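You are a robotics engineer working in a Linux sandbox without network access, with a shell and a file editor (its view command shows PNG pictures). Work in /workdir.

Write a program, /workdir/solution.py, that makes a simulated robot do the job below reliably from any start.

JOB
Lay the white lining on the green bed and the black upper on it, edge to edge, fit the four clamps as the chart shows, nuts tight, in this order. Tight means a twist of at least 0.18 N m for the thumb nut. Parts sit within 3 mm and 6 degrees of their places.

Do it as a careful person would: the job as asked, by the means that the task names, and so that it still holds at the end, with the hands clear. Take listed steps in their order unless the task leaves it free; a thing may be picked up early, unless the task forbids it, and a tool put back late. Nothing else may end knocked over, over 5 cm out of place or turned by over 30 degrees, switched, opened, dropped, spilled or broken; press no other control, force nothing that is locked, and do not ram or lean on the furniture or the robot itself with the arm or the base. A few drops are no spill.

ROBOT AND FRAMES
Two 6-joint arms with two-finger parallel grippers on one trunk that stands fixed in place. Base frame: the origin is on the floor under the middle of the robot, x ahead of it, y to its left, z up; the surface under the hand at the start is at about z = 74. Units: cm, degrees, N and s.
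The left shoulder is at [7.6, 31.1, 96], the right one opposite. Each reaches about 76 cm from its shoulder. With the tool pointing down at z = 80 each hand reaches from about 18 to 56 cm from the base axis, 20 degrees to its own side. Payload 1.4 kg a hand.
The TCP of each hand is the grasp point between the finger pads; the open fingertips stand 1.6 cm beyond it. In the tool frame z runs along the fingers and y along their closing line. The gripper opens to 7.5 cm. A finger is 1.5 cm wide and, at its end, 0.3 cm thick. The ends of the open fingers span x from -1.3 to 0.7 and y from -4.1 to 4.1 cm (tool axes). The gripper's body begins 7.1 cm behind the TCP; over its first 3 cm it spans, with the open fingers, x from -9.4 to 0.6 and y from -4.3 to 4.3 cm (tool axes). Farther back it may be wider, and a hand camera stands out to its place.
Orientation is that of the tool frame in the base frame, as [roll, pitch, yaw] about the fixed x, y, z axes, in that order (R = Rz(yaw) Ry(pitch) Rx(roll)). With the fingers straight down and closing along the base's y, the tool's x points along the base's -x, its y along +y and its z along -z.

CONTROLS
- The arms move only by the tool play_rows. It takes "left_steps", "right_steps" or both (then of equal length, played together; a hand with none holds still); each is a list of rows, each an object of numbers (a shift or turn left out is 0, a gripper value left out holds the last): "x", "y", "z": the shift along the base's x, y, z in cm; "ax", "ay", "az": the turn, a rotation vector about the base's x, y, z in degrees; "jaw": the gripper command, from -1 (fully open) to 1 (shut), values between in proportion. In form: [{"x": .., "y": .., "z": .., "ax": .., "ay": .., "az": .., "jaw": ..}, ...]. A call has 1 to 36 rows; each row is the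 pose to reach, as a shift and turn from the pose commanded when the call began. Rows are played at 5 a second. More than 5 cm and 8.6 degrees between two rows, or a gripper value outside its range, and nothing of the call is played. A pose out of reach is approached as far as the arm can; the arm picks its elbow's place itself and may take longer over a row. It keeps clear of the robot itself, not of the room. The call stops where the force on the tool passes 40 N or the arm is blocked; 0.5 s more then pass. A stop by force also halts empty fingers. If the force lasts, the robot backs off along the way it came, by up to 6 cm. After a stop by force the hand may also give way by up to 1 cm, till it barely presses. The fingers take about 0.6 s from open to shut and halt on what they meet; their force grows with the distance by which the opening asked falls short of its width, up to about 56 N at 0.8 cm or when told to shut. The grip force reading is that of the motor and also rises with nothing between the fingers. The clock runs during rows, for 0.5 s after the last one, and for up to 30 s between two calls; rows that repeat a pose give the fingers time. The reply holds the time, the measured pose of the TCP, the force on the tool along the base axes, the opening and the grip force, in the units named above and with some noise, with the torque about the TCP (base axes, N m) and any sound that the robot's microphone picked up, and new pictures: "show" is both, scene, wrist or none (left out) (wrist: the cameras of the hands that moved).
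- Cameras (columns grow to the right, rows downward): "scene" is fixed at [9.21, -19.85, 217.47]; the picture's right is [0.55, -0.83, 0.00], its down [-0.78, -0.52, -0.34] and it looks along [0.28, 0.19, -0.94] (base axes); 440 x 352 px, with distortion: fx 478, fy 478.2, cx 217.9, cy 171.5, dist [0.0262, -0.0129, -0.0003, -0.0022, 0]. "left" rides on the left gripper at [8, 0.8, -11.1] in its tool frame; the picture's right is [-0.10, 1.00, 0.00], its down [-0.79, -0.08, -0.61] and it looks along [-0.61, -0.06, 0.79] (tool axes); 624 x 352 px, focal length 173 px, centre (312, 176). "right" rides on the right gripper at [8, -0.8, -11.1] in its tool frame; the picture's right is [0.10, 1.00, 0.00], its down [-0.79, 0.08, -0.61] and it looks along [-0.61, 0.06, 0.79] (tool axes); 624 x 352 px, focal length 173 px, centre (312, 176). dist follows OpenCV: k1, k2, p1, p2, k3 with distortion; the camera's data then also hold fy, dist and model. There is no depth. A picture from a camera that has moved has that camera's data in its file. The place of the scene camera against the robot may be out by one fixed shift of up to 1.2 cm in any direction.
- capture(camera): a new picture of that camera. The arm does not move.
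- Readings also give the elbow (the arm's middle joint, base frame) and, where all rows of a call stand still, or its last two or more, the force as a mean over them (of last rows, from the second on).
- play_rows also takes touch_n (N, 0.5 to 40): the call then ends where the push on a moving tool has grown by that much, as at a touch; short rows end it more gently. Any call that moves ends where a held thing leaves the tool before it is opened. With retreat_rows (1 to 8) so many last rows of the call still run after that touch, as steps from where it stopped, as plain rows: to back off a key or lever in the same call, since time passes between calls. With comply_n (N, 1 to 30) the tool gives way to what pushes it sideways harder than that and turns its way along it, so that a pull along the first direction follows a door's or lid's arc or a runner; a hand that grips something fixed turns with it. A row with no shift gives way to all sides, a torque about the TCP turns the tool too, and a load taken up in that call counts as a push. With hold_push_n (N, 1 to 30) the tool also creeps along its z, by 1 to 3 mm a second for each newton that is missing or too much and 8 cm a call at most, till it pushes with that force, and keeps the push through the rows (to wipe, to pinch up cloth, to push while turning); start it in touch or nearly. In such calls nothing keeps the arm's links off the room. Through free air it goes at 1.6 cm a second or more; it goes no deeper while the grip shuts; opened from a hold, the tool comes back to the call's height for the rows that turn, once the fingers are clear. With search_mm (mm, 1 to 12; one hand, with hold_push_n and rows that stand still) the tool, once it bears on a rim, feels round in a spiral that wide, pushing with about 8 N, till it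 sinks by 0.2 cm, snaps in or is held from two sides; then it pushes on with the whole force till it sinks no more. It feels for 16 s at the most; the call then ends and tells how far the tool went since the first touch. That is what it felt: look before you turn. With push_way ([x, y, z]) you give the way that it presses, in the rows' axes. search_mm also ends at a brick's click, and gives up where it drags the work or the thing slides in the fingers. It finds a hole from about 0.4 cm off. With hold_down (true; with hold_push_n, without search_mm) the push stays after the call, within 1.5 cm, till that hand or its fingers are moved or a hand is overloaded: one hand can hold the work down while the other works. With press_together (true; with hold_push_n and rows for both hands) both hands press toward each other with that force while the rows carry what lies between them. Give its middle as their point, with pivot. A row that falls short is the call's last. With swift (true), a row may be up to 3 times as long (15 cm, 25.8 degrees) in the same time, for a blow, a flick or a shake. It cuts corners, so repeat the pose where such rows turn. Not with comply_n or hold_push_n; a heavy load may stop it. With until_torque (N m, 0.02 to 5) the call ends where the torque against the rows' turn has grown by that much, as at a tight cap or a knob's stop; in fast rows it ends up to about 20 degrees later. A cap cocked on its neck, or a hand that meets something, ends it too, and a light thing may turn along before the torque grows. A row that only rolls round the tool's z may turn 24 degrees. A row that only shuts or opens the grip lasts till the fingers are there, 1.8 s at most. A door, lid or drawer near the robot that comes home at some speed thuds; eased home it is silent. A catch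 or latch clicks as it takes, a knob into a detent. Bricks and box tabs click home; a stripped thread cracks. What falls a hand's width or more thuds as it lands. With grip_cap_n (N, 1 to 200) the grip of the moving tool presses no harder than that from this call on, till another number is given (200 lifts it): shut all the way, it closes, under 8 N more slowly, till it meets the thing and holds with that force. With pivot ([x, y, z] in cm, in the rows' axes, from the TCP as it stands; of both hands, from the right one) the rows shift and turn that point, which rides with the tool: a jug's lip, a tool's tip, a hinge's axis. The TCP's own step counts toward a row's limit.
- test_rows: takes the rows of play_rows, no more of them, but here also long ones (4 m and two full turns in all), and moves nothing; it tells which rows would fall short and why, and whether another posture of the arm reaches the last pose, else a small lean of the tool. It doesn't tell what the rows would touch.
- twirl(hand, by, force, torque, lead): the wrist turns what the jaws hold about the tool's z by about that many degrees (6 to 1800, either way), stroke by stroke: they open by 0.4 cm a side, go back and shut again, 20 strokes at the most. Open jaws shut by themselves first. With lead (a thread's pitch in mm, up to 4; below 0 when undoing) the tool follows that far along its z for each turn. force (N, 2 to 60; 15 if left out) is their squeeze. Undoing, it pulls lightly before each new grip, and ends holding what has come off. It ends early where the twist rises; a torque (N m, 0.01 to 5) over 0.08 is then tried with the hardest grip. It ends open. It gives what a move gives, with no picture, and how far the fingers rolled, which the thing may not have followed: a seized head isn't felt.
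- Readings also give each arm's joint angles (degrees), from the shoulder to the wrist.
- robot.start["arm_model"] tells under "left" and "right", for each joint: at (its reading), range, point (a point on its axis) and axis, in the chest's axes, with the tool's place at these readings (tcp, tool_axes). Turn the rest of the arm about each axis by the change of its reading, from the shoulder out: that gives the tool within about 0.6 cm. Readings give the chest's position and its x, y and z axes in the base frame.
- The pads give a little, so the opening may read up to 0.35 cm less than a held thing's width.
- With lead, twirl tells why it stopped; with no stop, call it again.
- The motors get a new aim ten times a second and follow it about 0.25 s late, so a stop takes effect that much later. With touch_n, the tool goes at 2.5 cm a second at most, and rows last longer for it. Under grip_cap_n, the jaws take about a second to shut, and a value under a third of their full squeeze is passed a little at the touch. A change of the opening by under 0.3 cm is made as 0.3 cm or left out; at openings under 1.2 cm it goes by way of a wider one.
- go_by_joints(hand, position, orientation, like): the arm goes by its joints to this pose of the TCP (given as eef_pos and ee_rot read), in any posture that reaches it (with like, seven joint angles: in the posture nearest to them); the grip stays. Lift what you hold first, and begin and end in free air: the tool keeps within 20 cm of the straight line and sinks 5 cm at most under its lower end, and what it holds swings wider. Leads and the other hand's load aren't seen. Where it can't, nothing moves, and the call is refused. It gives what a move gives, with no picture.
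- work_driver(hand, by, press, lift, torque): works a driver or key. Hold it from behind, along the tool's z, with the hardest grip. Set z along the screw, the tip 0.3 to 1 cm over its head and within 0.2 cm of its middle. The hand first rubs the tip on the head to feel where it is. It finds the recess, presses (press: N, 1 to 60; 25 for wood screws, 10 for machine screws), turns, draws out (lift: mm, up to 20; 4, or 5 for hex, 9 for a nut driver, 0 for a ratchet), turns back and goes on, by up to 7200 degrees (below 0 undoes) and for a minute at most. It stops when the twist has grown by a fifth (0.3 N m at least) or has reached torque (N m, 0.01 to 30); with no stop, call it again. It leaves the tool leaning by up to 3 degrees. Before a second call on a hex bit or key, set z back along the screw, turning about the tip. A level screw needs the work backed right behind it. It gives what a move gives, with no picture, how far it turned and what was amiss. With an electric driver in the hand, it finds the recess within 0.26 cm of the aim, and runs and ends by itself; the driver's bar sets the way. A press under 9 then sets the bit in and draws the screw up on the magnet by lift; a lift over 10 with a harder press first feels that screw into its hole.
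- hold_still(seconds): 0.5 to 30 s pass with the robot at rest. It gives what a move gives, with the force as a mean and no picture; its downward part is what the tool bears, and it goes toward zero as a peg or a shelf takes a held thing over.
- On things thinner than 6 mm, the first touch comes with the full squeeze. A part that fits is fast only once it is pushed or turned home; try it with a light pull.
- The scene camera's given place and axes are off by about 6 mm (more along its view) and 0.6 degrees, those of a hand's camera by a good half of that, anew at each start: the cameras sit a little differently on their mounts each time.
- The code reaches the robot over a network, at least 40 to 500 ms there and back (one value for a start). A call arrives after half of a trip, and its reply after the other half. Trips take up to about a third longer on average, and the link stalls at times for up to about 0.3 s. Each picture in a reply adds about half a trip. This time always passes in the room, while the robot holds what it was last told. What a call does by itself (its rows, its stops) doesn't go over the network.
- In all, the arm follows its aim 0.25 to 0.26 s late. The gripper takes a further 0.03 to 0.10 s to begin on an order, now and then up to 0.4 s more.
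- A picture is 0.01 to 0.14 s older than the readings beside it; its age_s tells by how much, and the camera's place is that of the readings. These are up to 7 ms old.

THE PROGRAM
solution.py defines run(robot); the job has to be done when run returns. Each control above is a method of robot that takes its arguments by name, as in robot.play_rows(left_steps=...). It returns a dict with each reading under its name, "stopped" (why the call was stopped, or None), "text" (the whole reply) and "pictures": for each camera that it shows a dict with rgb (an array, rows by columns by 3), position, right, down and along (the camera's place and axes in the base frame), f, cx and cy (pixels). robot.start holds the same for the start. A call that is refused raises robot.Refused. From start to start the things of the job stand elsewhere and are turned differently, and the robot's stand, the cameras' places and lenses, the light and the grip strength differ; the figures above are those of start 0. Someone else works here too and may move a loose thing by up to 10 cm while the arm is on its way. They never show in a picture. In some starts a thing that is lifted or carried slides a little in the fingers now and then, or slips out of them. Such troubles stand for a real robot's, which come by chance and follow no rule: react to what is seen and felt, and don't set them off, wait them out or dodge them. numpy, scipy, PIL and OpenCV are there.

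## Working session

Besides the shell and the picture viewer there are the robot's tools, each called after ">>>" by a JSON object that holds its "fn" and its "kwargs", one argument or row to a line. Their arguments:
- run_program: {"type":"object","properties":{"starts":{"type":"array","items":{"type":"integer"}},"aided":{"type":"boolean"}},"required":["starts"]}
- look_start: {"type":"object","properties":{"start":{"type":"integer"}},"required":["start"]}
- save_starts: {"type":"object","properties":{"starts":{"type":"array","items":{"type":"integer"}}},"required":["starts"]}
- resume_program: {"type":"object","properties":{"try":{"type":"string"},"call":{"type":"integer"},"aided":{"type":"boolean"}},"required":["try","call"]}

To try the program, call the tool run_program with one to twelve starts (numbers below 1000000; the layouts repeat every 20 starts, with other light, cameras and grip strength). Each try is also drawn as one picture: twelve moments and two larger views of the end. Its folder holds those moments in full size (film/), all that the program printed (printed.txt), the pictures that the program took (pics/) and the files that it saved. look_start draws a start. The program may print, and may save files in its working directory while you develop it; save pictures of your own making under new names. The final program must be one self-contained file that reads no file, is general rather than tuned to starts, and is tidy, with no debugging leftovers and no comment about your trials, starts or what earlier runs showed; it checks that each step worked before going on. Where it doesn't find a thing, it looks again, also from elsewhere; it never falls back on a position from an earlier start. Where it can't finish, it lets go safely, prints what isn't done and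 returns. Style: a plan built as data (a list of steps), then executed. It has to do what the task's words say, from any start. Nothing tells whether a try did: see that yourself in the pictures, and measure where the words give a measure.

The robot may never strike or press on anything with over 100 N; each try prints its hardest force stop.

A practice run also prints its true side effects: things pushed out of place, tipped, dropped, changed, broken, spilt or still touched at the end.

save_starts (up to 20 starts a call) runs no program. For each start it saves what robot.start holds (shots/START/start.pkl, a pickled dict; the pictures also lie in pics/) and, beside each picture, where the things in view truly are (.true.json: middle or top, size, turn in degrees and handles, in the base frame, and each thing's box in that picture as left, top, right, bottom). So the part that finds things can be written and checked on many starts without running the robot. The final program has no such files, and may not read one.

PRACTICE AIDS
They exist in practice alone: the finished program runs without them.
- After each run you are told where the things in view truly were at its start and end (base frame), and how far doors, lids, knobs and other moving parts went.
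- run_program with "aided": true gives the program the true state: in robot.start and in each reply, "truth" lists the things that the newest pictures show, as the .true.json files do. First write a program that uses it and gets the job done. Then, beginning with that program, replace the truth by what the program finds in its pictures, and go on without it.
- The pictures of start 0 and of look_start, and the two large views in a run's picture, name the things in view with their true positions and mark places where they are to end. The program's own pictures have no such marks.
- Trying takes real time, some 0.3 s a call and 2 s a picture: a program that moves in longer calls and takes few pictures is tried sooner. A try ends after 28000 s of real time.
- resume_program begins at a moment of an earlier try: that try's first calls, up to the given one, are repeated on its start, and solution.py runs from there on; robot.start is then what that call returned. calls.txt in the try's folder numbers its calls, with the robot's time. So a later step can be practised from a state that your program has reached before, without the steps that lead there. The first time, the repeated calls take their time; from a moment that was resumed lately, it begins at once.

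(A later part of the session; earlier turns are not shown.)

```bash
cd /workdir; for d in runs/064_*; do grep -h "^T \|Error" $d/out.txt | sed "s/^T/${d##*start}/"; done | sort -k2,2 -s | sed 's/\b0\././g; s/ n [0-9]*$//' | awk '{k=$2; if(k==l){$2="";$3=""}; l=k; print}' | sed 's/x-6.0//; s/yaw //; s/  */ /g' | cut -c1-130
```

```text
AttributeError: 'NoneType' object has no attribute 'aim'
0 A {push:4} top0 3.5 g0.29/24 -7 spl 1.0 | -7 spl .7 toe 1.5 -1.5 1.1 .8 top 2.9
13 top0 1.2 g0.27/22 -10 spl 1.2 | -9 spl .3 toe .7 -1.3 1.1 -.4 top 1.1
2 the lining isn't in sight
4 top0 1.7 g0.27/18 -5 spl 2.2 | -6 spl .7 toe .6 -1.0 1.0 -.1 top 1.3
0 B {push:4,gap:5,x:-5.5} x-5.5 top0 3.0 g0.29/21 -9 spl -.2 | -7 spl .2 toe 1.2 -1.2 1.1 .5 top 2.7
13 x-5.5 top0 1.9 FAIL 5.03
4 x-5.5 top0 1.7 FAIL 4.98
0 C {gap:5,x:-5.5} x-5.5 top0 1.7 g0.29/23 23 spl -.3 | 22 spl -1.4 toe 3.2 -1.1 2.0 1.3 top 2.8
13 x-5.5 top0 1.0 g0.31/22 -7 spl 1.4 | -8 spl 1.0 toe .9 -1.6 1.7 -.3 top 1.9
4 x-5.5 top0 3.0 FAIL 4.96
0 D {pitch:-15} top0 2.4 g0.26/24 -7 spl .3 | -6 spl -.1 toe .8 -.8 .8 .6 top 2.3
13 top0 1.1 g0.27/22 -13 spl 1.0 | -12 spl .4 toe .8 -1.5 1.6 -.5 top 1.2
4 top0 .2 g0.26/19 44 spl -2.1 | 35 spl -2.8 toe 5.0 .2 3.2 2.7 top 3.0
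0 E {pitch:10} top0 2.3 g0.29/19 -9 spl 2.5 | -8 spl .7 toe 1.5 -1.7 1.3 .5 top 3.0
13 top0 1.2 g0.24/23 -5 spl 1.8 | -5 spl .6 toe .7 -1.2 1.0 -.2 top 1.1
4 top0 1.1 g0.26/18 -9 spl 1.3 | -9 spl .0 toe .5 -.7 .6 .3 top 1.2
0 F {yaw:-10} top0 2.5 g0.26/20 6 spl 1.6 | 6 spl .4 toe 1.2 -1.1 .9 .5 top 1.7
13 top0 1.0 g0.27/22 -4 spl 1.8 | -5 spl .9 toe .8 -1.4 1.1 -.2 top 1.0
2 top0 1.5 g0.25/22 -4 spl 1.9 | -4 spl .6 toe .6 -1.0 .7 .2 top 1.1
4 x-5.2 top0 1.5 FAIL 4.0
0 G {y:.8} top0 3.8 FAIL 3.96
13 top0 1.1 g0.27/21 -1 spl 1.7 | -1 spl .5 toe .5 -1.0 .9 -.2 top 1.1
2 top0 .2 g0.25/22 14 spl 3.0 | 11 spl 1.0 toe 1.5 -.4 .9 1.1 top 1.5
4 x-5.2 top0 1.4 FAIL 4.0
0 H {y:-.8} top0 2.8 g0.29/24 -4 spl 1.1 | -3 spl .4 toe 1.1 -1.6 1.3 .4 top 2.3
13 top0 .2 g0.27/22 -19 spl .3 | -17 spl -.4 toe .9 -.9 1.5 -.0 top 1.0
2 top0 1.1 g0.28/20 -6 spl 1.3 | -6 spl .5 toe .5 -.9 .6 .1 top 1.0
4 x-5.5 top0 1.5 g0.27/19 -8 spl 1.5 | -8 spl .7 toe .7 -1.1 1.0 .1 top 1.3
0 I {push:5,gap:6,x:-5} x-5.0 top0 2.3 FAIL 5.95
13 x-5.0 top0 1.1 FAIL 6.02
4 x-4.5 top0 1.4 g0.29/20 1 spl 1.7 | -2 spl .8 toe .9 -1.1 1.3 .0 top 1.7
0 J {x:-5} x-5.0 top0 2.9 g0.26/24 -11 spl 1.2 | -9 spl .2 toe 1.0 -1.2 1.0 .7 top 1.9
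13 x-5.0 top0 2.0 g0.24/25 -6 spl 1.1 | -5 spl .8 toe .7 -1.4 1.3 -.4 top 1.2
4 x-5.0 top0 1.2 g0.26/24 -5 spl 1.6 | -5 spl .4 toe .5 -.8 .7 .5 top 1.4
0 K {push:4,gap:5,x:-5.5,pitch:-15} x-5.5 top0 1.9 g0.29/24 24 spl -.1 | 24 spl -1.9 toe 3.3 -1.0 2.3 1.3 top 2.5
13 x-5.5 top0 1.1 FAIL 5.03
2 x-5.5 top0 1.0 g0.28/22 6 spl -1.1 | 7 spl -.4 toe 8.9 6.7 5.7 7.9 top 3.1
4 x-5.0 top0 1.3 FAIL 4.96
0 L {push:3,gap:4.5,x:-5.75} x-5.8 top0 .2 g0.26/24 -16 spl -1.0 | -13 spl -.1 toe 1.1 -1.1 1.3 1.0 top 2.4
13 x-5.8 top0 1.2 g0.27/22 -9 spl 1.3 | -9 spl .5 toe .7 -1.4 1.3 -.5 top 1.2
4 x-5.8 top0 1.6 g0.27/19 -2 spl 1.7 | -2 spl .2 toe .4 -.6 .3 .3 top 1.1
```

```bash
cd /workdir && wc -l src/*.py && cat src/60_cloth.py
```

```text
   217 src/10_geometry.py
   271 src/20_arm.py
   270 src/30_vision.py
   180 src/32_parts.py
   184 src/40_motion.py
   251 src/50_bench.py
   303 src/60_cloth.py
   165 src/70_parts.py
   349 src/75_fitter.py
    39 src/90_plan.py
  2229 total


# ---------------------------------------------------------------- the cloths

PINCH_GAP = 4.0
PINCH_GRIP = 20
PINCHES, LAYS = 6, 10
SMOOTHING_PUSH, SLIDING_PUSH = 3.5, 1.5
HEEL_X, THROAT_X = CLOTH[:, 0].max(), CLOTH[-1, 0]
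BED_VIEWS = [(1, 1, 86, -15, 0), (2, 4, 88, -45, 0)]


def splayed(angle):
    """The cloth's outline with each wing turned outward about the throat, its middle kept."""
    x, y = (CLOTH - [THROAT_X, 0]).T
    return CLOTH + angle * np.column_stack([5.5 - np.abs(y), np.sign(y) * x])


def fit_cloth(view, cloth, guesses, on_bed, from_x=-6):
    """The cloth's pose near one of these and the splay of its wings, from its edges behind from_x.

    Gives None for both if the edges aren't there.
    """
    check = green_beside(1) if on_bed and cloth is LINING else None

    def fitted(start, splay, reaches):
        outline = flat_outline(splayed(splay), 0.4, cloth.thickness,
                               lambda points: points[:, 0] > from_x)
        body = Body(start, outline, cloth.on_bed if on_bed else cloth.on_table,
                    flat_spread(3, 0.2), check=check)
        fit(view, [body], reaches, move_camera=False)
        return body, splay

    def closest(fits):
        return max(fits, key=lambda result: result[0].closeness)

    best, _ = closest(fitted(guess @ pose(cloth.thickness * UP), 0.7 * DEG, (10, 7, 4, 3))
                      for guess in guesses)
    best, splay = closest(fitted(best.frame, splay, (8, 4, 3, 2.5))
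                          for splay in np.arange(-3.2, 3.7, 0.4) * DEG)
    if best.closeness < max(20, 0 if check else 0.35 * best.in_view):
        return None, None
    return flat_pose(place_of(best.frame), guesses[0][2, 3]), splay


def round_about(frame):
    return [shifted(frame, [*shift, 0]) for shift in [(0, 0), *circle(1.5, 6)]]


def toward(goal, seen, share):
    """The motion that takes a thing from where it is seen this share of the way to its goal."""
    return nudged(seen, share * difference(goal, seen)) @ inverse(seen)


def cloth_miss(frame, goal):
    """How far the cloth's outline lies from where it would at the goal, at the most."""
    outline = at_height(CLOTH, 0)
    return np.linalg.norm((apply(frame, outline) - apply(goal, outline))[:, :2], axis=1).max()


def lies_at(frame, goal, within):
    """Whether the cloth's middle is this near its goal, and no edge is much farther off."""
    return (np.hypot(*difference(goal, frame)[:2]) < within
            and cloth_miss(frame, goal) < within + 0.2)


class Layer:
    """Lays a cloth on the bed. Pinched across the toe it hangs flat, and goes down heel first."""

    def __init__(self, bench, cloth):
        self.bench, self.rig, self.cloth = bench, bench.rig, cloth
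        self.goal = bench.pallet @ pose(UP * (BED_Z + LINING.thickness * len(bench.laid)))
        self.arm = self.yaw = self.pinch_x = self.pinch_y = None

    def hand(self, frame, x, z, tilt=0.0, y=0.0):
        """The tool with its fingertips over this point of a cloth, swung toward the heel."""
        tips = nudged(tool_pose([x, y, z], self.yaw), [0, 0, 0, 0, -tilt * DEG, 0])
        return frame @ tips @ inverse(FINGERTIPS)

    def seek(self, view, middle, reach):
        view.hide(apply(self.bench.pallet, prism(PLATE, TABLE_Z, BED_Z)))
        place = find_flat(view, view.tint(self.cloth.on_table), CLOTH, TABLE_Z, middle, reach)
        if place is not None:
            return fit_cloth(view, self.cloth, round_about(flat_pose(place, TABLE_Z)), False)[0]

    def find(self):
        """Finds the cloth on the table."""
        for lookout in LOOKOUTS:
            self.bench.travel_both({arm: stance(arm, *lookout) for arm in self.bench.arms},
                                   gap=FULL_GAP, show="wrist")
            for arm in self.bench.arms:
                frame = self.seek(self.bench.look(arm), [38, arm.sign * 30], 30)
                if frame is not None:
                    return frame
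        raise Trouble("the %s isn't in sight" % self.cloth.name)

    def choose_pinch(self, frame):
        """Sets the arm, the way that it faces, and the pinch as near the toe as it reaches.

        If no pinch can take the cloth to the bed, one will do that takes it to a handier place.
        """
        self.pinch_y = 0
        arms = sorted(self.bench.arms, key=lambda arm: arm.radius(frame[:3, 3]))
        for to_bed, self.pinch_x, self.arm, way in itertools.product(
                (True, False), np.arange(-6, -3.9, 0.25), arms, (-1, 1)):
            self.yaw = way * self.arm.sign * 90 * DEG
            poses = np.array([self.hand(frame, self.pinch_x, z) for z in (0, 3)])
            if (self.arm.reaches(poses, PINCH_GAP).all() and self.stages(frame)
                    and self.stages(self.goal if to_bed else self.rest)):
                return self.arm, self.yaw
        raise Trouble("the %s is out of reach" % self.cloth.name)

    def approach(self):
        """Brings a hand over the cloth's toe; gives the cloth's pose as it is seen from there."""
        frame = self.find()
        for _ in range(6):
            choice = self.choose_pinch(frame)
            self.bench.travel(self.arm, self.arm.eased(self.hand(frame, self.pinch_x + 2, 6)),
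                              gap=PINCH_GAP, show="wrist")
            view = self.bench.look(self.arm)
            seen, _ = fit_cloth(view, self.cloth, round_about(frame), False)
            if seen is None:
                seen = self.seek(view, frame[:2, 3], 14)
            elif cloth_miss(seen, frame) < 2 and self.choose_pinch(seen) == choice:
                return seen
            frame = self.find() if seen is None else seen
        raise Trouble("the %s doesn't keep its place" % self.cloth.name)

    @property
    def rest(self):
        """Where the cloth is put to be pinched anew: beside the pallet, on this arm's side."""
        return self.bench.pallet @ pose([-3.5, self.arm.sign * 30.5, TABLE_Z])

    @property
    def holds(self):
        return 0.15 < self.arm.gap < 0.6

    def pinch(self, frame, push):
        """Pinches up a fold across the toe, and peels the cloth off till it hangs."""
        arm, x = self.arm, self.pinch_x
        self.rig.go(arm, self.hand(frame, x, 3), self.hand(frame, x, 0.6), gap=PINCH_GAP)
        self.rig.stay(arm, hold=7, hold_push_n=push)
        self.pinch_y = (inverse(frame) @ arm.tool @ FINGERTIPS)[1, 3]
        self.rig.stay(arm, hold=1, hold_push_n=push, gap=0, grip_cap_n=PINCH_GRIP)
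        if self.holds:
            self.rig.go(arm, self.hand(frame, x, 2), self.hand(frame, x + 1, 4, 5), stride=1.5)
        if not self.holds:
            self.rig.relax(arm)
            self.let_go(PINCH_GAP)
            return False
        self.rig.go(arm, self.hand(frame, x + 5, 10, 20), self.stages(frame)[0])
        return self.holds

    @property
    def fold_x(self):
        return self.pinch_x + PINCH_GAP / 2

    def stages(self, frame):
        """The tool's poses that lay the cloth down at this frame; None if they are out of reach."""
        length, tools = HEEL_X - self.fold_x, []
        for x, z, tilt in [(HEEL_X - 0.3, length + 2.5, 35), (HEEL_X - 0.3, length + 1.2, 35),
                           (HEEL_X - 0.3, length - 1, 35), (6, length - 4, 32),
                           (1.5, length - 6, 30), (self.fold_x + 0.7, 3.5, 25)]:
            choices = [self.hand(frame, x, z, less, self.pinch_y) for less in range(tilt, 0, -5)]
            choices += [self.arm.leaned(choices[0], lean * DEG) for lean in range(5, 31, 5)]
            good = self.arm.reaches(np.array(choices), 0)
            if not good.any():
                return None
            tools.append(choices[good.argmax()])
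        return tools

    def draw_down(self, stages):
        """Sets the heel of the hanging cloth down, and draws the rest out from there."""
        self.rig.go(self.arm, *stages[:2], hold=2)
        self.rig.trim(self.arm, stages[1] @ FINGERTIPS, FINGERTIPS, within=0.12, tries=1, hold=2)
        self.rig.go(self.arm, *stages[2:], stride=1.2, show="wrist")

    def see_wings(self, aim, fussy):
        """Where the wings lie of a cloth that was drawn down to this aim; None if it hangs awry."""
        fold = pose([self.fold_x, 0, 0])
        guesses = [aim @ fold @ flat_pose([x, 0, yaw * DEG], 0) @ inverse(fold)
                   for x in (0, 1.2) for yaw in range(-16, 17, 4)]
        view = self.bench.look(self.arm, covered=True)
        seen, splay = fit_cloth(view, self.cloth, guesses, True, from_x=2.5)
        if seen is not None and (not fussy or -1.3 * DEG < splay < 2.9 * DEG
                                 and abs(place_of(inverse(aim) @ seen)[2]) < 7.5 * DEG):
            return seen

    def put_down(self, origin, fussy):
        """Lays the hanging cloth and takes it up again till it comes down in its place.

        If it won't, it goes back to where it came from. Tells whether it is on the bed.
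        """
        goal = self.goal @ pose([-self.cloth.spring, 0, 0])
        for layer in self.bench.laid:
            goal = nudged(goal, 0.75 * difference(layer, self.goal) * [1, 1, 0, 0, 0, 1])
        aim = goal
        for attempt in range(LAYS):
            stages = self.stages(aim)
            self.draw_down(stages)
            seen = self.see_wings(aim, fussy)
            allowed = self.cloth.allowed_miss + 0.015 * attempt
            if not self.holds or seen is not None and (lies_at(seen, goal, allowed)
                                                       or attempt == LAYS - 1 and not fussy):
                self.let_go(1.5)
                return seen is not None
            self.rig.go(self.arm, *stages[4:0:-1], stride=2.5)
            if seen is None:
                break
            aim = toward(goal, seen, 0.9 if attempt < 2 else 0.6) @ aim
        self.draw_down(self.stages(origin @ pose([-1, 0, 0])))
        self.let_go(1.5)
        return False

    def let_go(self, gap):
        self.rig.stay(self.arm, hold=2, gap=gap)
        self.rig.go(self.arm, shifted(self.arm.tool, 3 * UP), stride=1.0)

    def inspect(self):
        """The pose of the cloth on the bed, seen from above."""
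        for view in BED_VIEWS:
            self.bench.travel(self.arm, self.arm.eased(self.bench.pallet @ stance(self.arm, *view)),
                              gap=FULL_GAP, show="wrist")
            frame, _ = fit_cloth(self.bench.look(self.arm, covered=True), self.cloth,
                                 round_about(self.goal), True)
            if frame is not None:
                return frame
        raise Trouble("the %s doesn't lie flat on the bed" % self.cloth.name)

    def press(self, frame, x, gap, push):
        """Presses the fingertips on the laid cloth, one on each side of its middle line."""
        arm = self.arm
        for pitch in np.arange(0, 41, 5) * DEG:
            tool = frame @ tool_pose([x, 0, self.cloth.thickness], 0, pitch) @ inverse(FINGERTIPS)
            if arm.reaches(np.array([shifted(tool, z * UP) for z in (-2, 3)]), FULL_GAP).all():
                break
        self.bench.travel(arm, shifted(tool, 3 * UP), gap=gap)
        self.rig.go(arm, shifted(tool, 0.8 * UP))
        self.rig.trim(arm, tool, within=0.15, tries=2)
        self.rig.press(arm, tool, push)

    def lift_off(self):
        self.rig.relax(self.arm)
        tool = self.arm.tool
        self.rig.go(self.arm, shifted(tool, 0.6 * UP), shifted(tool, 3 * UP), stride=1.0)

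    def smooth(self, frame):
        """Strokes out the ridge that the pinch leaves along the toe."""
        for x, gap, spread in self.cloth.strokes:
            self.press(frame, x, gap, SMOOTHING_PUSH)
            self.rig.open_slowly(self.arm, gap + spread, 4)
            self.lift_off()

    def slide(self, frame, goal):
        """Slides the cloths on the bed under the fingertips, till the top one lies at the goal.

        A pressing hand's camera is out of true, so only the changes in its pictures count.
        """
        self.press(frame, 1, FULL_GAP, SLIDING_PUSH)
        seen, untrue = frame, None
        for _ in range(5):
            view = self.bench.look(self.arm, covered=True, pressing=True)
            seen, _ = fit_cloth(view, self.cloth, [seen], True)
            if seen is None:
                break
            untrue = seen @ inverse(frame) if untrue is None else untrue
            step = difference(untrue @ goal, seen)
            step *= np.abs(step) > [0.07, 0.07, 1, 1, 1, 0.7 * DEG]
            if not step.any():
                break
            tips = nudged(seen, 0.8 * step) @ inverse(seen) @ self.arm.tool @ FINGERTIPS
            self.rig.trim(self.arm, tips, FINGERTIPS, LEVEL_WRIST, within=0.06, tries=7)
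        self.lift_off()

    def settle(self):
        """Slides what lies on the bed till its layers are about their place; notes where."""
        frame = self.inspect()
        below = [inverse(frame) @ layer for layer in self.bench.laid]
        goal = self.goal
        for offset in below:
            goal = goal @ flat_pose(-place_of(offset) / 2, 0)
        for within in (0.12, 0.14, 0.17, 0.2):
            if lies_at(frame, goal, within):
                break
            self.slide(frame, goal)
            frame = self.inspect()
        self.bench.laid = [frame @ offset for offset in below] + [frame]

    def run(self):
        for attempt in range(PINCHES):
            origin = self.approach()
            fussy = self.cloth is UPPER and attempt < PINCHES - 2
            if (self.pinch(origin, self.cloth.pushes[attempt % len(self.cloth.pushes)])
                    and self.put_down(origin, fussy)):
                break
        else:
            raise Trouble("the %s can't be brought onto the bed" % self.cloth.name)
        self.arm = min(self.bench.arms,
                       key=lambda arm: arm.radius(self.goal[:3, 3]) - 3 * (arm is self.arm))
        self.smooth(self.inspect())
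        self.settle()
        if not all(lies_at(layer, self.goal, 0.3) for layer in self.bench.laid):
            print("The %s may be more than 3 mm from its place." % self.cloth.name)
```

```bash
cd /workdir && cat src/10_geometry.py src/90_plan.py
```

```text
"""Loads a stitching pallet: lining, upper, four finger clamps, four thumb nuts.

The arms read their own pose wrongly by degrees, so each arm is calibrated as it works, from
what its hand camera sees of the pallet and of its own fingers. Lengths are in cm and angles in
radians, except where a name says otherwise. A pose is a 4 x 4 matrix; a place is (x, y, yaw).
"""
import itertools
import re

import cv2
import numpy as np
from scipy import ndimage, spatial

DEG = np.pi / 180
UP = np.array([0.0, 0.0, 1.0])
SIDES = ("left", "right")


# ---------------------------------------------------------------- geometry

def turn(vector):
    return cv2.Rodrigues(np.asarray(vector, float))[0]


def turn_vector(rotation):
    return cv2.Rodrigues(np.ascontiguousarray(rotation))[0].ravel()


def pose(position, rotation=np.eye(3)):
    result = np.eye(4)
    result[:3, :3] = rotation
    result[:3, 3] = position
    return result


def inverse(frame):
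    return pose(-frame[:3, :3].T @ frame[:3, 3], frame[:3, :3].T)


def apply(frame, points):
    return np.asarray(points, float) @ frame[:3, :3].T + frame[:3, 3]


def nudged(frame, step):
    """The frame shifted by step[:3] and turned about its own origin by step[3:], in world axes."""
    return pose(frame[:3, 3] + step[:3], turn(step[3:]) @ frame[:3, :3])


def shifted(frame, shift):
    return pose(frame[:3, 3] + shift, frame[:3, :3])


def difference(goal, frame):
    """The step for which nudged(frame, step) is the goal."""
    return np.r_[goal[:3, 3] - frame[:3, 3], turn_vector(goal[:3, :3] @ frame[:3, :3].T)]


def flat_pose(place, z):
    return pose([place[0], place[1], z], turn([0, 0, place[2]]))


def place_of(frame):
    return np.array([frame[0, 3], frame[1, 3], np.arctan2(frame[1, 0], frame[0, 0])])


def tool_pose(position, yaw, pitch=0.0, roll=0.0):
    """Fingers down, the hand camera looking toward yaw; pitch swings the tips that way too."""
    rotation = turn([0, 0, yaw]) @ turn([0, -pitch, 0]) @ turn([roll, 0, 0])
    return pose(position, rotation @ np.diag([-1.0, 1.0, -1.0]))


def yaw_of(tool):
    return np.arctan2(-tool[0, 1], tool[1, 1])


def wrapped(angle):
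    return (angle + np.pi) % (2 * np.pi) - np.pi


def unit(vectors):
    return vectors / np.maximum(np.linalg.norm(vectors, axis=-1, keepdims=True), 1e-9)


def cross(a, b):
    return np.stack([a[..., 1] * b[..., 2] - a[..., 2] * b[..., 1],
                     a[..., 2] * b[..., 0] - a[..., 0] * b[..., 2],
                     a[..., 0] * b[..., 1] - a[..., 1] * b[..., 0]], -1)


def at_height(points, z):
    return np.column_stack([points, np.full(len(points), z)])


def mirrored(half):
    """A closed polygon, counterclockwise, from its half on the +y side given from -x on."""
    half = np.array(half, float)
    other = half * [1, -1]
    return np.vstack([other, half[::-1][half[::-1, 1] > 0]])


def circle(radius, count=24):
    angles = np.arange(count) * 2 * np.pi / count
    return radius * np.column_stack([np.cos(angles), np.sin(angles)])


def prism(polygon, low, high):
    return np.vstack([at_height(polygon, low), at_height(polygon, high)])


def along_edges(polygon, spacing, corner_gap=0.0):
    """Evenly spaced points on a closed polygon with their tangents, but none at sharp corners."""
    polygon = np.asarray(polygon, float)
    sides = np.roll(polygon, -1, 0) - polygon
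    ends = np.r_[0, np.cumsum(np.linalg.norm(sides, axis=1))]
    count = max(int(ends[-1] / spacing), 4)
    runs = (np.arange(count) + 0.5) * ends[-1] / count
    index = np.searchsorted(ends, runs) - 1
    tangents = unit(sides)
    points = polygon[index] + tangents[index] * (runs - ends[index])[:, None]
    keep = np.ones(count, bool)
    for corner in polygon[(tangents * np.roll(tangents, 1, 0)).sum(1) < 0.7]:
        keep &= np.linalg.norm(points - corner, axis=1) >= corner_gap
    return points[keep], tangents[index][keep]


def depth_inside(polygon, points):
    """Signed distance of each point from the polygon's outline, positive inside."""
    contour = np.asarray(polygon, np.float32)
    return np.array([cv2.pointPolygonTest(contour, (float(p[0]), float(p[1])), True)
                     for p in points])


# ---------------------------------------------------------------- shapes of the things

TABLE_Z = 74.0
PLATE_Z = TABLE_Z + 0.77
BED_Z = TABLE_Z + 1.1
STUD_TOP_Z = PLATE_Z + 2.3

# In the pallet's frame, x from the toe to the heel. A cloth in its place has the same frame.
PLATE = mirrored([(-12.12, 15.13), (11.77, 15.13)])
BED = mirrored([
    (-10.10, 0.00), (-10.06, 1.28), (-9.93, 2.54), (-9.62, 3.77), (-9.33, 4.33), (-9.02, 4.89),
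    (-8.60, 5.37), (-8.16, 5.83), (-7.14, 6.59), (-6.02, 7.21), (-4.83, 7.69), (-3.60, 8.08),
    (-1.75, 8.64), (0.13, 9.06), (2.64, 9.63), (5.78, 10.35), (9.54, 11.22), (10.02, 8.55),
    (10.48, 5.93), (10.71, 4.64), (10.74, 3.32)])
CLOTH = mirrored([
    (-9.87, 0.00), (-9.84, 1.25), (-9.72, 2.49), (-9.45, 3.71), (-9.19, 4.29), (-8.85, 4.82),
    (-8.44, 5.31), (-7.98, 5.74), (-6.95, 6.48), (-5.84, 7.08), (-4.66, 7.54), (-3.46, 7.91),
    (-1.66, 8.45), (0.17, 8.86), (2.61, 9.38), (5.65, 10.06), (9.31, 10.91), (9.65, 8.94),
    (10.05, 6.75), (10.36, 5.45), (10.50, 4.55), (10.45, 3.66), (10.22, 2.83), (9.86, 2.08),
    (9.37, 1.41), (8.70, 0.94), (7.95, 0.58), (7.12, 0.38), (6.24, 0.36), (4.93, 0.56),
    (3.65, 0.93), (2.37, 1.36), (1.48, 1.59), (1.00, 1.61), (0.53, 1.52), (0.11, 1.26),
    (-0.18, 0.88), (-0.36, 0.45), (-0.41, 0.00)])
# Each seat is the place of a clamp: its stud, and the way that its nose points.
SEATS = [(x, side * y, -side * yaw * DEG)
         for x, y, yaw in ((-8.75, 8.0, 52.2), (3.1, 11.3, 79.0)) for side in (1, -1)]
PIN_BEHIND_STUD = 2.2
BRACKETS = mirrored([(-1.2, 17.5), (1.6, 17.5)])

# One finger's silhouette as its camera sees it: x and z in the tool frame, y from the pad.
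FINGER = np.array([(-4.656, 0.202, -3.255), (-0.580, -0.020, 1.370), (0.565, 0.056, 1.689),
                   (0.703, 0.265, 1.543), (0.717, 0.736, -1.177), (0.735, 2.396, -5.205)])
TIP = 1.6
FINGERTIPS = pose([0.3, 0, TIP])
FULL_GAP = 7.5


def hand_points(gap):
    """Points all over the hand's outside, in the tool frame, closer together at the fingers."""
    finger = np.array([(0.7, 2.7, -5.4), (0.7, 0.75, -1.2), (0.7, 0.3, 1.65), (-0.6, 0.3, 1.5),
                       (-4.7, 1.3, -3.3), (-9.6, 2.7, -5.4)]) + [0, gap / 2, 0]
    edges = [np.linspace(*finger[k:k + 2], count) for k, count in enumerate((2, 4, 3, 7, 3))]
    body = [(-9.4, 4.6, -7), (0.6, 4.6, -7), (-9, 4.6, -12), (-12.5, 4, -15.5), (-12.5, 4, -22),
            (10.3, 1.8, -12.3), (8.8, 1.8, -10.8), (9.6, 0, -11.5), (5, 2, -9)]
    half = np.vstack(edges + [body])
    return np.vstack([half, half * [1, -1, 1]])


class Kind:
    """The shape of a clamp or a nut: convex solids on z = 0, round the hole for the stud."""

    def __init__(self, name, solids, holes, width, channel):
        self.name, self.solids, self.width, self.channel = name, solids, width, channel
        self.corners = np.vstack(solids)
        self.height = self.corners[:, 2].max()
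        self.half_length = self.corners[:, 0].max()
        self.holes = at_height(holes, self.height)


class Cloth:
    """A layer of the shoe, with the channels that show it on the table and on the bed.

    It takes one of the pushes to pinch it up. Let go, it springs a little toward the heel.
    The lining can still be slid into place then, but the upper only together with it.
    Each stroke that smooths it is given by its x, the fingers' gap and how far they spread.
    """

    def __init__(self, name, thickness, on_table, on_bed, pushes, spring, allowed_miss, strokes):
        self.name, self.thickness, self.on_table, self.on_bed = name, thickness, on_table, on_bed
        self.pushes, self.spring, self.allowed_miss = pushes, spring, allowed_miss
        self.strokes = strokes


LINING = Cloth("lining", 0.2, "warm", "pale", (6, 7, 8), 0.35, 0.5,
               [(-4.5, 6.2, 1.3), (-6.5, 6.5, 1.0), (-8.3, 5.5, 1.0)])
UPPER = Cloth("upper", 0.3, "dark", "dark", (9, 8, 10), 0.05, 0.11, [(-7.5, 6.5, 1.0)])
CLAMP = Kind("clamp", [prism(mirrored([(-3.2, 1.1), (1.2, 1.1)]), 0, 1.6),
                       prism(mirrored([(-3.2, 1.1), (1.2, 1.1), (3.0, 0.68)]), 0.83, 1.6)],
             [(0, 0), (-PIN_BEHIND_STUD, 0)], 2.2, "red")
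NUT = Kind("nut", [np.vstack([prism(circle(1.26), 0.12, 1.28), prism(circle(1.14), 0, 1.4)])],
           [(0, 0)], 2.5, "brass")
# The chart stands behind the pallet and leans back; its frame is at the middle of its foot.
CHART_HALF_WIDTH, CHART_DEPTH, CHART_LEAN = 21.0, 19.3, 30 * DEG
CHART_FACE = np.array([np.sin(CHART_LEAN), 0, np.cos(CHART_LEAN)])
CHART = np.array([point + [0, y, 0] for y in (-CHART_HALF_WIDTH, CHART_HALF_WIDTH)
                  for point in (np.zeros(3), 30.6 * CHART_FACE, np.array([CHART_DEPTH, 0, 0]))])


# ---------------------------------------------------------------- the plan

SEAT_NAMES = ("toe left", "toe right", "heel left", "heel right")
SEAT_ORDER = (2, 3, 0, 1)


def lay(bench, cloth):
    Layer(bench, cloth).run()


def fit_on_stud(bench, fitter, index):
    fitter(bench, index).run()


PLAN = [
    ("find the pallet", Bench.find_pallet),
    ("find the chart", Bench.find_chart),
    *(("calibrate the %s arm" % side, Bench.calibrate, side) for side in SIDES),
    *(("lay the %s" % cloth.name, lay, cloth) for cloth in (LINING, UPPER)),
    ("find the clamps and nuts", Bench.search, 0),
    *(("fit the %s %s" % (SEAT_NAMES[index], fitter.kind.name), fit_on_stud, fitter, index)
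      for fitter in (ClampFitter, NutFitter) for index in SEAT_ORDER),
    ("take the hands clear", Bench.stand_clear),
]


def run(robot):
    bench = Bench(Rig(robot))
    for number, (name, action, *arguments) in enumerate(PLAN):
        try:
            action(bench, *arguments)
        except (Trouble, robot.Refused) as trouble:
            print("Giving up, as %s." % trouble)
            print("Not done: %s." % "; ".join(step[0] for step in PLAN[number:]))
            bench.stand_clear()
            return
        print("Done: %s." % name)
```

```bash
cd /workdir && cat src/40_motion.py src/50_bench.py
```

```text
# ---------------------------------------------------------------- motion

MOST_ROWS = 36
WRIST, LEVEL_WRIST = [3, 4, 5], [0, 3, 5]


class Trouble(Exception):
    """A step can't be carried out."""


def jaw_for(gap):
    return float(np.clip(1 - 2 * gap / FULL_GAP, -1, 1))


def row_to(aim, start, gap):
    step = difference(aim, start) / np.r_[1, 1, 1, DEG, DEG, DEG]
    row = dict(zip(("x", "y", "z", "ax", "ay", "az"), map(float, step)))
    return row if gap is None else dict(row, jaw=jaw_for(gap))


def between(first, last, stride, swing=7 * DEG):
    """Poses on the straight way from first (left out) to last."""
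    step = difference(last, first)
    count = int(np.ceil(max(np.linalg.norm(step[:3]) / stride,
                            np.linalg.norm(step[3:]) / swing, 1)))
    return [nudged(first, step * (k + 1) / count) for k in range(count)]


class Rig:
    """Both arms, moved in true poses."""

    def __init__(self, robot):
        self.robot = robot
        self.arms = {side: Arm(robot.start, side) for side in SIDES}
        self.reply = robot.start

    def read(self, reply):
        self.reply = reply
        for arm in self.arms.values():
            arm.read(reply)

    def play(self, tracks, gap=None, hold=0, show="none", **options):
        """Plays for each arm a list of aims, as its motors read them. True if all were reached."""
        length = max(len(aims) for aims in tracks.values()) + hold
        tracks = {arm: aims + aims[-1:] * (length - len(aims)) for arm, aims in tracks.items()}
        for first in range(0, length, MOST_ROWS):
            for arm, aims in tracks.items():
                options[arm.side + "_steps"] = [
                    row_to(aim, arm.aim, gap) for aim in aims[first:first + MOST_ROWS]]
                arm.aim = aims[:first + MOST_ROWS][-1]
            last = first + MOST_ROWS >= length
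            reply = self.robot.play_rows(show=show if last else "none", **options)
            self.read(reply)
            short = re.search(r"out of reach.*?row (\d+)", reply["text"])
            if short or reply["stopped"]:
                for arm, aims in tracks.items():
                    arm.lose_aim(reply, None if reply["stopped"]
                                 else aims[first + int(short[1]) - 1])
                return False
            if "hold_push_n" in options:
                for arm in tracks:
                    arm.follow_push(options["hold_push_n"])
        return True

    def route(self, arm, goals, stride, swift=False):
        """Aims that lead through the goals on straight lines, each ahead by its joints' lag.

        Also gives how far each joint runs after its last reversal.
        """
        joints, lag, last = arm.joints, arm.lag, arm.tool
        aims, runs = [arm.aim], np.zeros(6)
        for goal in goals:
            for tool in between(last, goal, stride, (22 if swift else 7) * DEG):
                ahead, reached = arm.solve(tool, joints)
                if not reached or arm.margin(ahead) < DEG:
                    raise Trouble("the %s arm can't reach %s" % (arm.side, tool[:3, 3].round()))
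                step = ahead - joints
                runs = np.where(runs * step > 0, runs + step, step)
                wanted = np.sign(step) * arm.friction(ahead)
                stuck = (np.abs(runs) < 0.6 * DEG) & (lag * wanted > wanted ** 2)
                share = np.clip(np.abs(runs) / (0.12 * DEG), 0, 1) * ~stuck
                lag = lag + share * (wanted - lag)
                joints = ahead
                aim = arm.chain(joints + lag)[0]
                aims += between(aims[-1], aim, 4.9, (25 if swift else 8.4) * DEG)
            last = goal
        return aims[1:], runs

    def go_both(self, goals, stride=3.5, pressing=False, hold=1, **options):
        routes = {arm: self.route(arm, poses, stride, options.get("swift", False))
                  for arm, poses in goals.items()}
        arrived = self.play({arm: aims for arm, (aims, _) in routes.items()}, hold=hold, **options)
        if arrived and not pressing:
            for arm, (_, runs) in routes.items():
                arm.infer_aim(runs)
        return arrived

    def go(self, arm, *goals, **options):
        return self.go_both({arm: goals}, **options)

    def trim(self, arm, goal, held=np.eye(4), joints=WRIST, within=0.07, tries=5, **options):
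        """Sets a frame on the hand over its goal with three light joints; the rest stay stuck."""
        for attempt in range(tries + 1):
            tool, points, axes = arm.true_chain(arm.joints, arm.play)
            frame = tool @ held
            miss = difference(goal, frame)[[0, 1, 5]]
            if np.hypot(*miss[:2]) < within and abs(miss[2]) < within / 9:
                return True
            if attempt == tries:
                return False
            slopes = np.hstack([cross(axes, frame[:3, 3] - points), axes])[:, [0, 1, 5]]
            step = np.zeros(6)
            step[joints] = np.linalg.solve(slopes[joints].T, miss)
            step *= np.linalg.norm(slopes * [1, 1, 9], axis=1) * np.abs(step) > 0.6 * within
            way = np.sign(step)
            slack = np.maximum(arm.friction(arm.joints) - way * arm.lag, 0)
            aim = arm.chain(arm.joints + arm.lag + step + way * slack)[0]
            self.play({arm: between(arm.aim, aim, 0.6)}, **options)

    def tap(self, arm, goal, held):
        """Lifts a frame on the hand a little and sets it down on its goal, as finely as can be.

        The shoulder alone lifts and lowers it, so its way is known. Meanwhile the wrist's joints
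        run up to their angles, always from the same side, so their friction is always the same.
        """
        tool, points, axes = arm.true_chain(arm.joints, arm.play)
        frame = tool @ held
        slopes = np.hstack([cross(axes, frame[:3, 3] - points), axes])[:, [0, 1, 2, 5]]
        joints, friction = arm.joints.copy(), arm.friction(arm.joints)
        joints[[1] + WRIST] += np.linalg.solve(slopes[[1] + WRIST].T,
                                               difference(goal, frame)[[0, 1, 2, 5]])
        lever = -slopes[1, 2]
        up = -friction[1] - 0.4 * DEG - 0.4 / lever
        down = friction[1] + max(0.5 / lever, 0.75 * DEG)
        joints[WRIST] += friction[WRIST]
        aims = [np.r_[arm.joints[0], joints[1] + up, arm.joints[2:]]]
        for shoulder, wrist in ((up, -2.4), (up, -2.4), (up, -1.2), (up, 0), (0, 0),
                                (down / 2, 0), (down, 0)):
            aims.append(joints + np.r_[0, shoulder, 0, [wrist * DEG] * 3])
        self.play({arm: [arm.chain(aim)[0] for aim in aims]}, swift=True)

    def press(self, arm, goal, force, stride=0.6, **options):
        """Lowers the hand onto something at the goal, and makes its joints push straight down."""
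        aims = self.route(arm, [shifted(goal, -0.25 * UP)], stride)[0]
        joints = arm.solve(aims[-1], arm.joints, arm.chain)[0]
        tool, points, axes = arm.chain(joints)
        levers = cross(axes, (tool @ FINGERTIPS)[:3, 3] - points) @ UP
        aims += between(tool, arm.chain(joints - force * levers / JOINT_STIFFNESS)[0], stride)
        return self.play({arm: aims}, hold=1, **options)

    def stay(self, arm, **options):
        return self.play({arm: [arm.aim]}, **options)

    def relax(self, arm, gap=None):
        """Takes back the push of a hand that leans on something; then its fingers may open."""
        self.play({arm: between(arm.aim, arm.read_pose, 0.7)})
        if gap is not None:
            self.stay(arm, hold=1, gap=gap)

    def open_slowly(self, arm, gap, rows):
        steps = [{"jaw": jaw_for(part)} for part in np.linspace(arm.gap, gap, rows + 1)[1:]]
        self.read(self.robot.play_rows(**{arm.side + "_steps": steps}))

    def view(self, arm):
        picture = self.reply["pictures"].get(arm.side)
        if picture is None:
            picture = self.robot.capture(camera=arm.side)["pictures"][arm.side]
        return View(picture, *arm.expected_camera(), arm.true_mount, arm.gap)

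    def see_fingers(self, arm, view):
        """Learns from the fingers in this view where the camera sits on the hand."""
        world = view.camera, view.covariance
        view.camera, view.covariance = arm.true_mount, arm.covariance[MOUNT, MOUNT]
        fingers = Body(np.eye(4), finger_outline(arm.gap), "dark", masked=False)
        reaches = (3, 2.5) if arm.finger_sightings else (12, 8, 4, 2.5)
        mount, information = fit(view, [fingers], reaches)
        view.camera, view.covariance = world
        if fingers.match > 0.7:
            floor = np.diag([0.04 ** 2] * 3 + [(0.3 * DEG) ** 2] * 3)
            weight = information @ np.linalg.inv(np.eye(6) + floor @ information)
            arm.finger_sightings.append((mount, weight))
            arm.calibrate()


# ---------------------------------------------------------------- the bench

# Places of the hand from the middle of its own shoulder line: x, y outward, z, yaw outward, pitch.
LOOKOUTS = [(30, 19, 96, 0, 0), (36, 19, 100, -30, 10), (28, 24, 100, -50, 15),
            (38, 30, 100, 30, 15)]
PARK = (27, 45, 96, 0, 0)
# The same in the pallet's frame.
PALLET_VIEWS = [(0, 10, 90, -10, 0), (-3, 8, 84, -80, 0), (3, 11, 82, -110, 0),
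                (-4, -4, 84, -120, 15), (-9, 7, 82, -40, 0), (-6, -3, 83, 45, 15)]


def stance(arm, x, y, z, yaw, pitch):
    return tool_pose([x, arm.sign * y, z], arm.sign * yaw * DEG, pitch * DEG)


class Bench:
    """What is known of the things on the table, and the looks and ways that rest on it."""

    def __init__(self, rig):
        self.rig = rig
        self.arms = list(rig.arms.values())
        self.pallet = self.chart = None
        self.bare_spots = []
        self.laid = []
        self.loose = []
        self.fitted = []
        self.held = {}

    def seat(self, index, z):
        return self.pallet @ flat_pose(SEATS[index], z)

    def floor(self, point):
        """The height of what a part stands on at this place."""
        local = apply(inverse(self.pallet), point)
        for polygon, z in ((BED, BED_Z + 0.5), (PLATE, PLATE_Z)):
            if depth_inside(polygon, [local])[0] > 0:
                return z
        return TABLE_Z

    def fitted_solids(self):
        return [apply(self.seat(index, PLATE_Z + CLAMP.height * (kind is NUT)), kind.corners)
                for kind, index in self.fitted]

    def obstacles(self, apart_from=None):
        """The convex things on the table, each as its corners."""
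        solids = self.fitted_solids() + [apply(part.frame, part.kind.corners)
                                         for part in self.loose if part is not apart_from]
        if self.chart is not None:
            solids.append(apply(self.chart, CHART))
        if self.pallet is not None:
            solids += [apply(self.pallet, prism(polygon, TABLE_Z - 1, top)) for polygon, top in
                       ((PLATE, PLATE_Z), (BRACKETS, PLATE_Z), (BED, BED_Z + 0.65))]
            solids += [apply(self.seat(index, PLATE_Z), prism(circle(0.3, 8) - [x, 0], 0, top))
                       for index in range(len(SEATS))
                       for x, top in ((0, STUD_TOP_Z - PLATE_Z), (PIN_BEHIND_STUD, 1.7))]
        return solids

    def clearance(self, frames, points, apart_from=None, floors=None):
        """For each frame, how near these points of it come to anything; 3 or more counts as 3.

        Given the floor that each frame stands on, only what rises above that floor counts.
        """
        world = points @ frames[:, :3, :3].transpose(0, 2, 1) + frames[:, None, :3, 3]
        gaps = np.full(world.shape[:2], 3.0)
        if floors is None:
            gaps, floors = np.minimum(gaps, world[..., 2] - TABLE_Z), np.zeros(len(frames))
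        for solid in self.obstacles(apart_from):
            near = ((world > solid.min(0) - 3) & (world < solid.max(0) + 3)).all(-1)
            near[solid[:, 2].max() < floors + 0.3] = False
            if near.any():
                faces = spatial.ConvexHull(solid).equations
                outside = (world[near] @ faces[:, :3].T + faces[:, 3]).max(1)
                gaps[near] = np.minimum(gaps[near], outside)
        return gaps.min(1)

    def way(self, arm, goal, attempt=0):
        """Poses that lead to the goal through free air, by joints, drawn back where needed."""
        def drawn_back(tool):
            radius = np.clip(arm.radius(tool[:3, 3]), 28, 38)
            position = arm.points[0] + radius * arm.outward(tool[:3, 3])
            return tool_pose([*position[:2], TRUNK[2] + 3], yaw_of(tool))

        start, points = arm.tool, hand_points(arm.gap)
        if arm in self.held:
            kind, held = self.held[arm]
            points = np.vstack([points, apply(held, kind.corners)])
        needed = min(1.5, self.clearance(np.array([start, goal]), points).min() - 0.3)
        ways = []
        for stops in ([], [shifted(start, 2 * UP), shifted(goal, 2 * UP)], [drawn_back(goal)],
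                      [drawn_back(start)], [drawn_back(start), drawn_back(goal)])[2 * attempt:]:
            joints = np.vstack([arm.joints, arm.postures(np.array(stops + [goal]))])
            if not (arm.margin(joints[1:]) > DEG).all():
                continue
            poses = [arm.true_chain(between_joints)[0] for first, last in zip(joints, joints[1:])
                     for between_joints in np.linspace(
                         first, last, 2 + int(np.abs(last - first).max() / (7 * DEG)))[1:]]
            poses[-1] = goal
            close_set = [tool for first, last in zip([start] + poses, poses)
                         for tool in between(first, last, 1.0)]
            if self.clearance(np.array(close_set), points).min() > needed:
                ways.append((np.sum(~arm.reaches(np.array(poses), arm.gap, DEG)), poses))
                if not ways[-1][0]:
                    break
        if not ways:
            raise Trouble("the %s arm finds no free way to %s" % (arm.side, goal[:3, 3].round()))
        return min(ways, key=lambda way: way[0])[1]

    def travel(self, arm, goal, **options):
        """Takes one hand to a goal, with the other out of its way."""
        goals = {arm: goal}
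        for other in self.arms:
            park = stance(other, *PARK)
            if other is not arm and np.linalg.norm(difference(park, other.tool)[:3]) > 8:
                self.travel_both({other: park})
        self.travel_both(goals, **options)

    def travel_both(self, goals, **options):
        for attempt in range(3):
            if self.rig.go_both({arm: self.way(arm, goal, attempt) for arm, goal in goals.items()},
                                stride=4.5, **options):
                return
        raise Trouble("a hand is stopped on its way")

    def landmarks(self, covered):
        return [Body(self.pallet @ pose(BED_Z * UP), BED_OUTLINE, "green",
                     check=green_beside(-1) if covered else None),
                Body(self.pallet @ pose(PLATE_Z * UP), PLATE_OUTLINE, "steel")]

    def look(self, arm, view=None, covered=False, pressing=False):
        """A view from where the hand is. What it shows of the pallet calibrates a free arm."""
        view = view or self.rig.view(arm)
        if self.chart is not None:
            view.hide(apply(self.chart, CHART))
        if pressing:
            view.covariance = view.covariance + np.diag([0.15 ** 2] * 3 + [(0.4 * DEG) ** 2] * 3)
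        marks = self.landmarks(covered or bool(self.laid))
        expected = view.camera, view.covariance
        if len(arm.sightings) < 3:
            fit(view, marks[:1], (10, 6, 4))
            view.covariance = expected[1]
        seen, information = fit(view, marks, (4, 3, 2.5))
        matched = sum(mark.matched for mark in marks)
        if matched <= max(15, 0.6 * sum(mark.good.sum() for mark in marks)):
            view.camera, view.covariance = expected
        elif not pressing:
            arm.sightings.append((arm.joints, arm.play, seen, information))
            arm.calibrate()
        return view

    def sight_bed(self, arm):
        """The view from here and the bed's pose in it, by the arm's own readings; or None."""
        self.rig.see_fingers(arm, self.rig.view(arm))
        view = self.rig.view(arm)
        place = find_flat(view, view.tint("green"), BED, BED_Z, view.tool[:2, 3], 40)
        if place is not None:
            bed = Body(flat_pose(place, BED_Z), BED_OUTLINE, "green",
                       np.r_[3, 3, 2, 5 * DEG, 5 * DEG, 10 * DEG])
            fit(view, [bed], (12, 8, 5, 3), move_camera=False)
            if bed.match > 0.7 and bed.matched > 50:
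                return view, bed.frame

    def find_pallet(self):
        """Finds the pallet with both hands. From then on all poses are as the pallet has them."""
        for lookout in LOOKOUTS:
            self.travel_both({arm: stance(arm, *lookout) for arm in self.arms},
                             gap=FULL_GAP, show="wrist")
            sights = {arm: self.sight_bed(arm) for arm in self.arms}
            if all(sights.values()):
                break
        else:
            raise Trouble("the pallet isn't in sight")
        first, second = (bed for _, bed in sights.values())
        self.pallet = flat_pose(place_of(nudged(first, difference(second, first) / 2)), 0)
        for arm, (view, bed) in sights.items():
            view.camera = self.pallet @ pose(BED_Z * UP) @ inverse(bed) @ view.camera
            self.look(arm, view)

    def calibrate(self, side):
        """Looks at the bare pallet from postures like those of the work to come."""
        arm = self.rig.arms[side]
        for view in PALLET_VIEWS:
            goal = arm.eased(self.pallet @ stance(arm, *view))
            self.travel(arm, goal, gap=FULL_GAP, show="wrist")
            if len(arm.finger_sightings) < 4:
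                self.rig.see_fingers(arm, self.rig.view(arm))
            self.look(arm)
        if len(arm.sightings) < 4:
            raise Trouble("the %s hand doesn't see the pallet clearly" % arm.side)

    def overlook(self, attempt=0):
        """A view of the far half of the table from each hand; other attempts look from elsewhere."""
        aside, yaw = [(25, 0), (32, 15), (18, -15)][attempt % 3]
        self.travel_both({arm: arm.eased(shifted(stance(arm, 42, aside, 97, yaw, 25),
                                                 [0, self.pallet[1, 3], 0]))
                          for arm in self.arms}, gap=FULL_GAP, show="wrist")
        return [self.look(arm) for arm in self.arms]

    def find_chart(self):
        for attempt in range(3):
            self.chart = find_chart(self.overlook(attempt), self.pallet)
            if self.chart is not None:
                return
        raise Trouble("the chart isn't in sight")

    def notice(self, view):
        """Brings the list of loose parts up to date with what this view shows."""
        for solid in self.fitted_solids():
            view.hide(solid)
        found = [part for kind in (CLAMP, NUT) for part in find_parts(view, kind, self.floor)
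                 if part.sure or not any(part.is_at(spot, 3) for spot in self.bare_spots)]
        for known in self.loose:
            twins = [part for part in found
                     if part.kind is known.kind and part.is_at(known.position, 2.5)]
            if not twins:
                if not known.in_plain_sight(view):
                    found.append(known)
            elif known.sure and not twins[0].sure:
                found[found.index(twins[0])] = known
        self.loose = found

    def forget(self, position):
        """Notes that what looked like a part from afar is none."""
        self.bare_spots.append(position)
        self.loose = [part for part in self.loose if part.sure or not part.is_at(position, 3)]

    def search(self, attempt):
        """Looks over the far and the near half of the table for loose parts."""
        for view in self.overlook(attempt):
            self.notice(view)
        if attempt:
            self.bare_spots = []
            lookout = LOOKOUTS[attempt % len(LOOKOUTS)]
            self.travel_both({arm: stance(arm, *lookout) for arm in self.arms}, show="wrist")
            for arm in self.arms:
                self.notice(self.look(arm))

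    def stand_clear(self):
        """Sets down whatever a hand still holds, and takes both hands away from the work."""
        for arm in self.arms:
            try:
                if arm.grip > 5 and arm.gap > 0.15:
                    below = shifted(arm.aim, (TABLE_Z + TIP - arm.tool[2, 3]) * UP)
                    self.rig.play({arm: between(arm.aim, below, 1.0)}, touch_n=8)
                    self.rig.relax(arm, gap=arm.gap + 2)
                if arm.tool[2, 3] < STUD_TOP_Z + 4:
                    self.rig.play({arm: between(arm.aim, shifted(arm.aim, 4 * UP), 1.0)})
                self.travel_both({arm: stance(arm, *PARK)})
            except (Trouble, self.rig.robot.Refused) as trouble:
                print("The %s hand stays where it is, as %s." % (arm.side, trouble))
```

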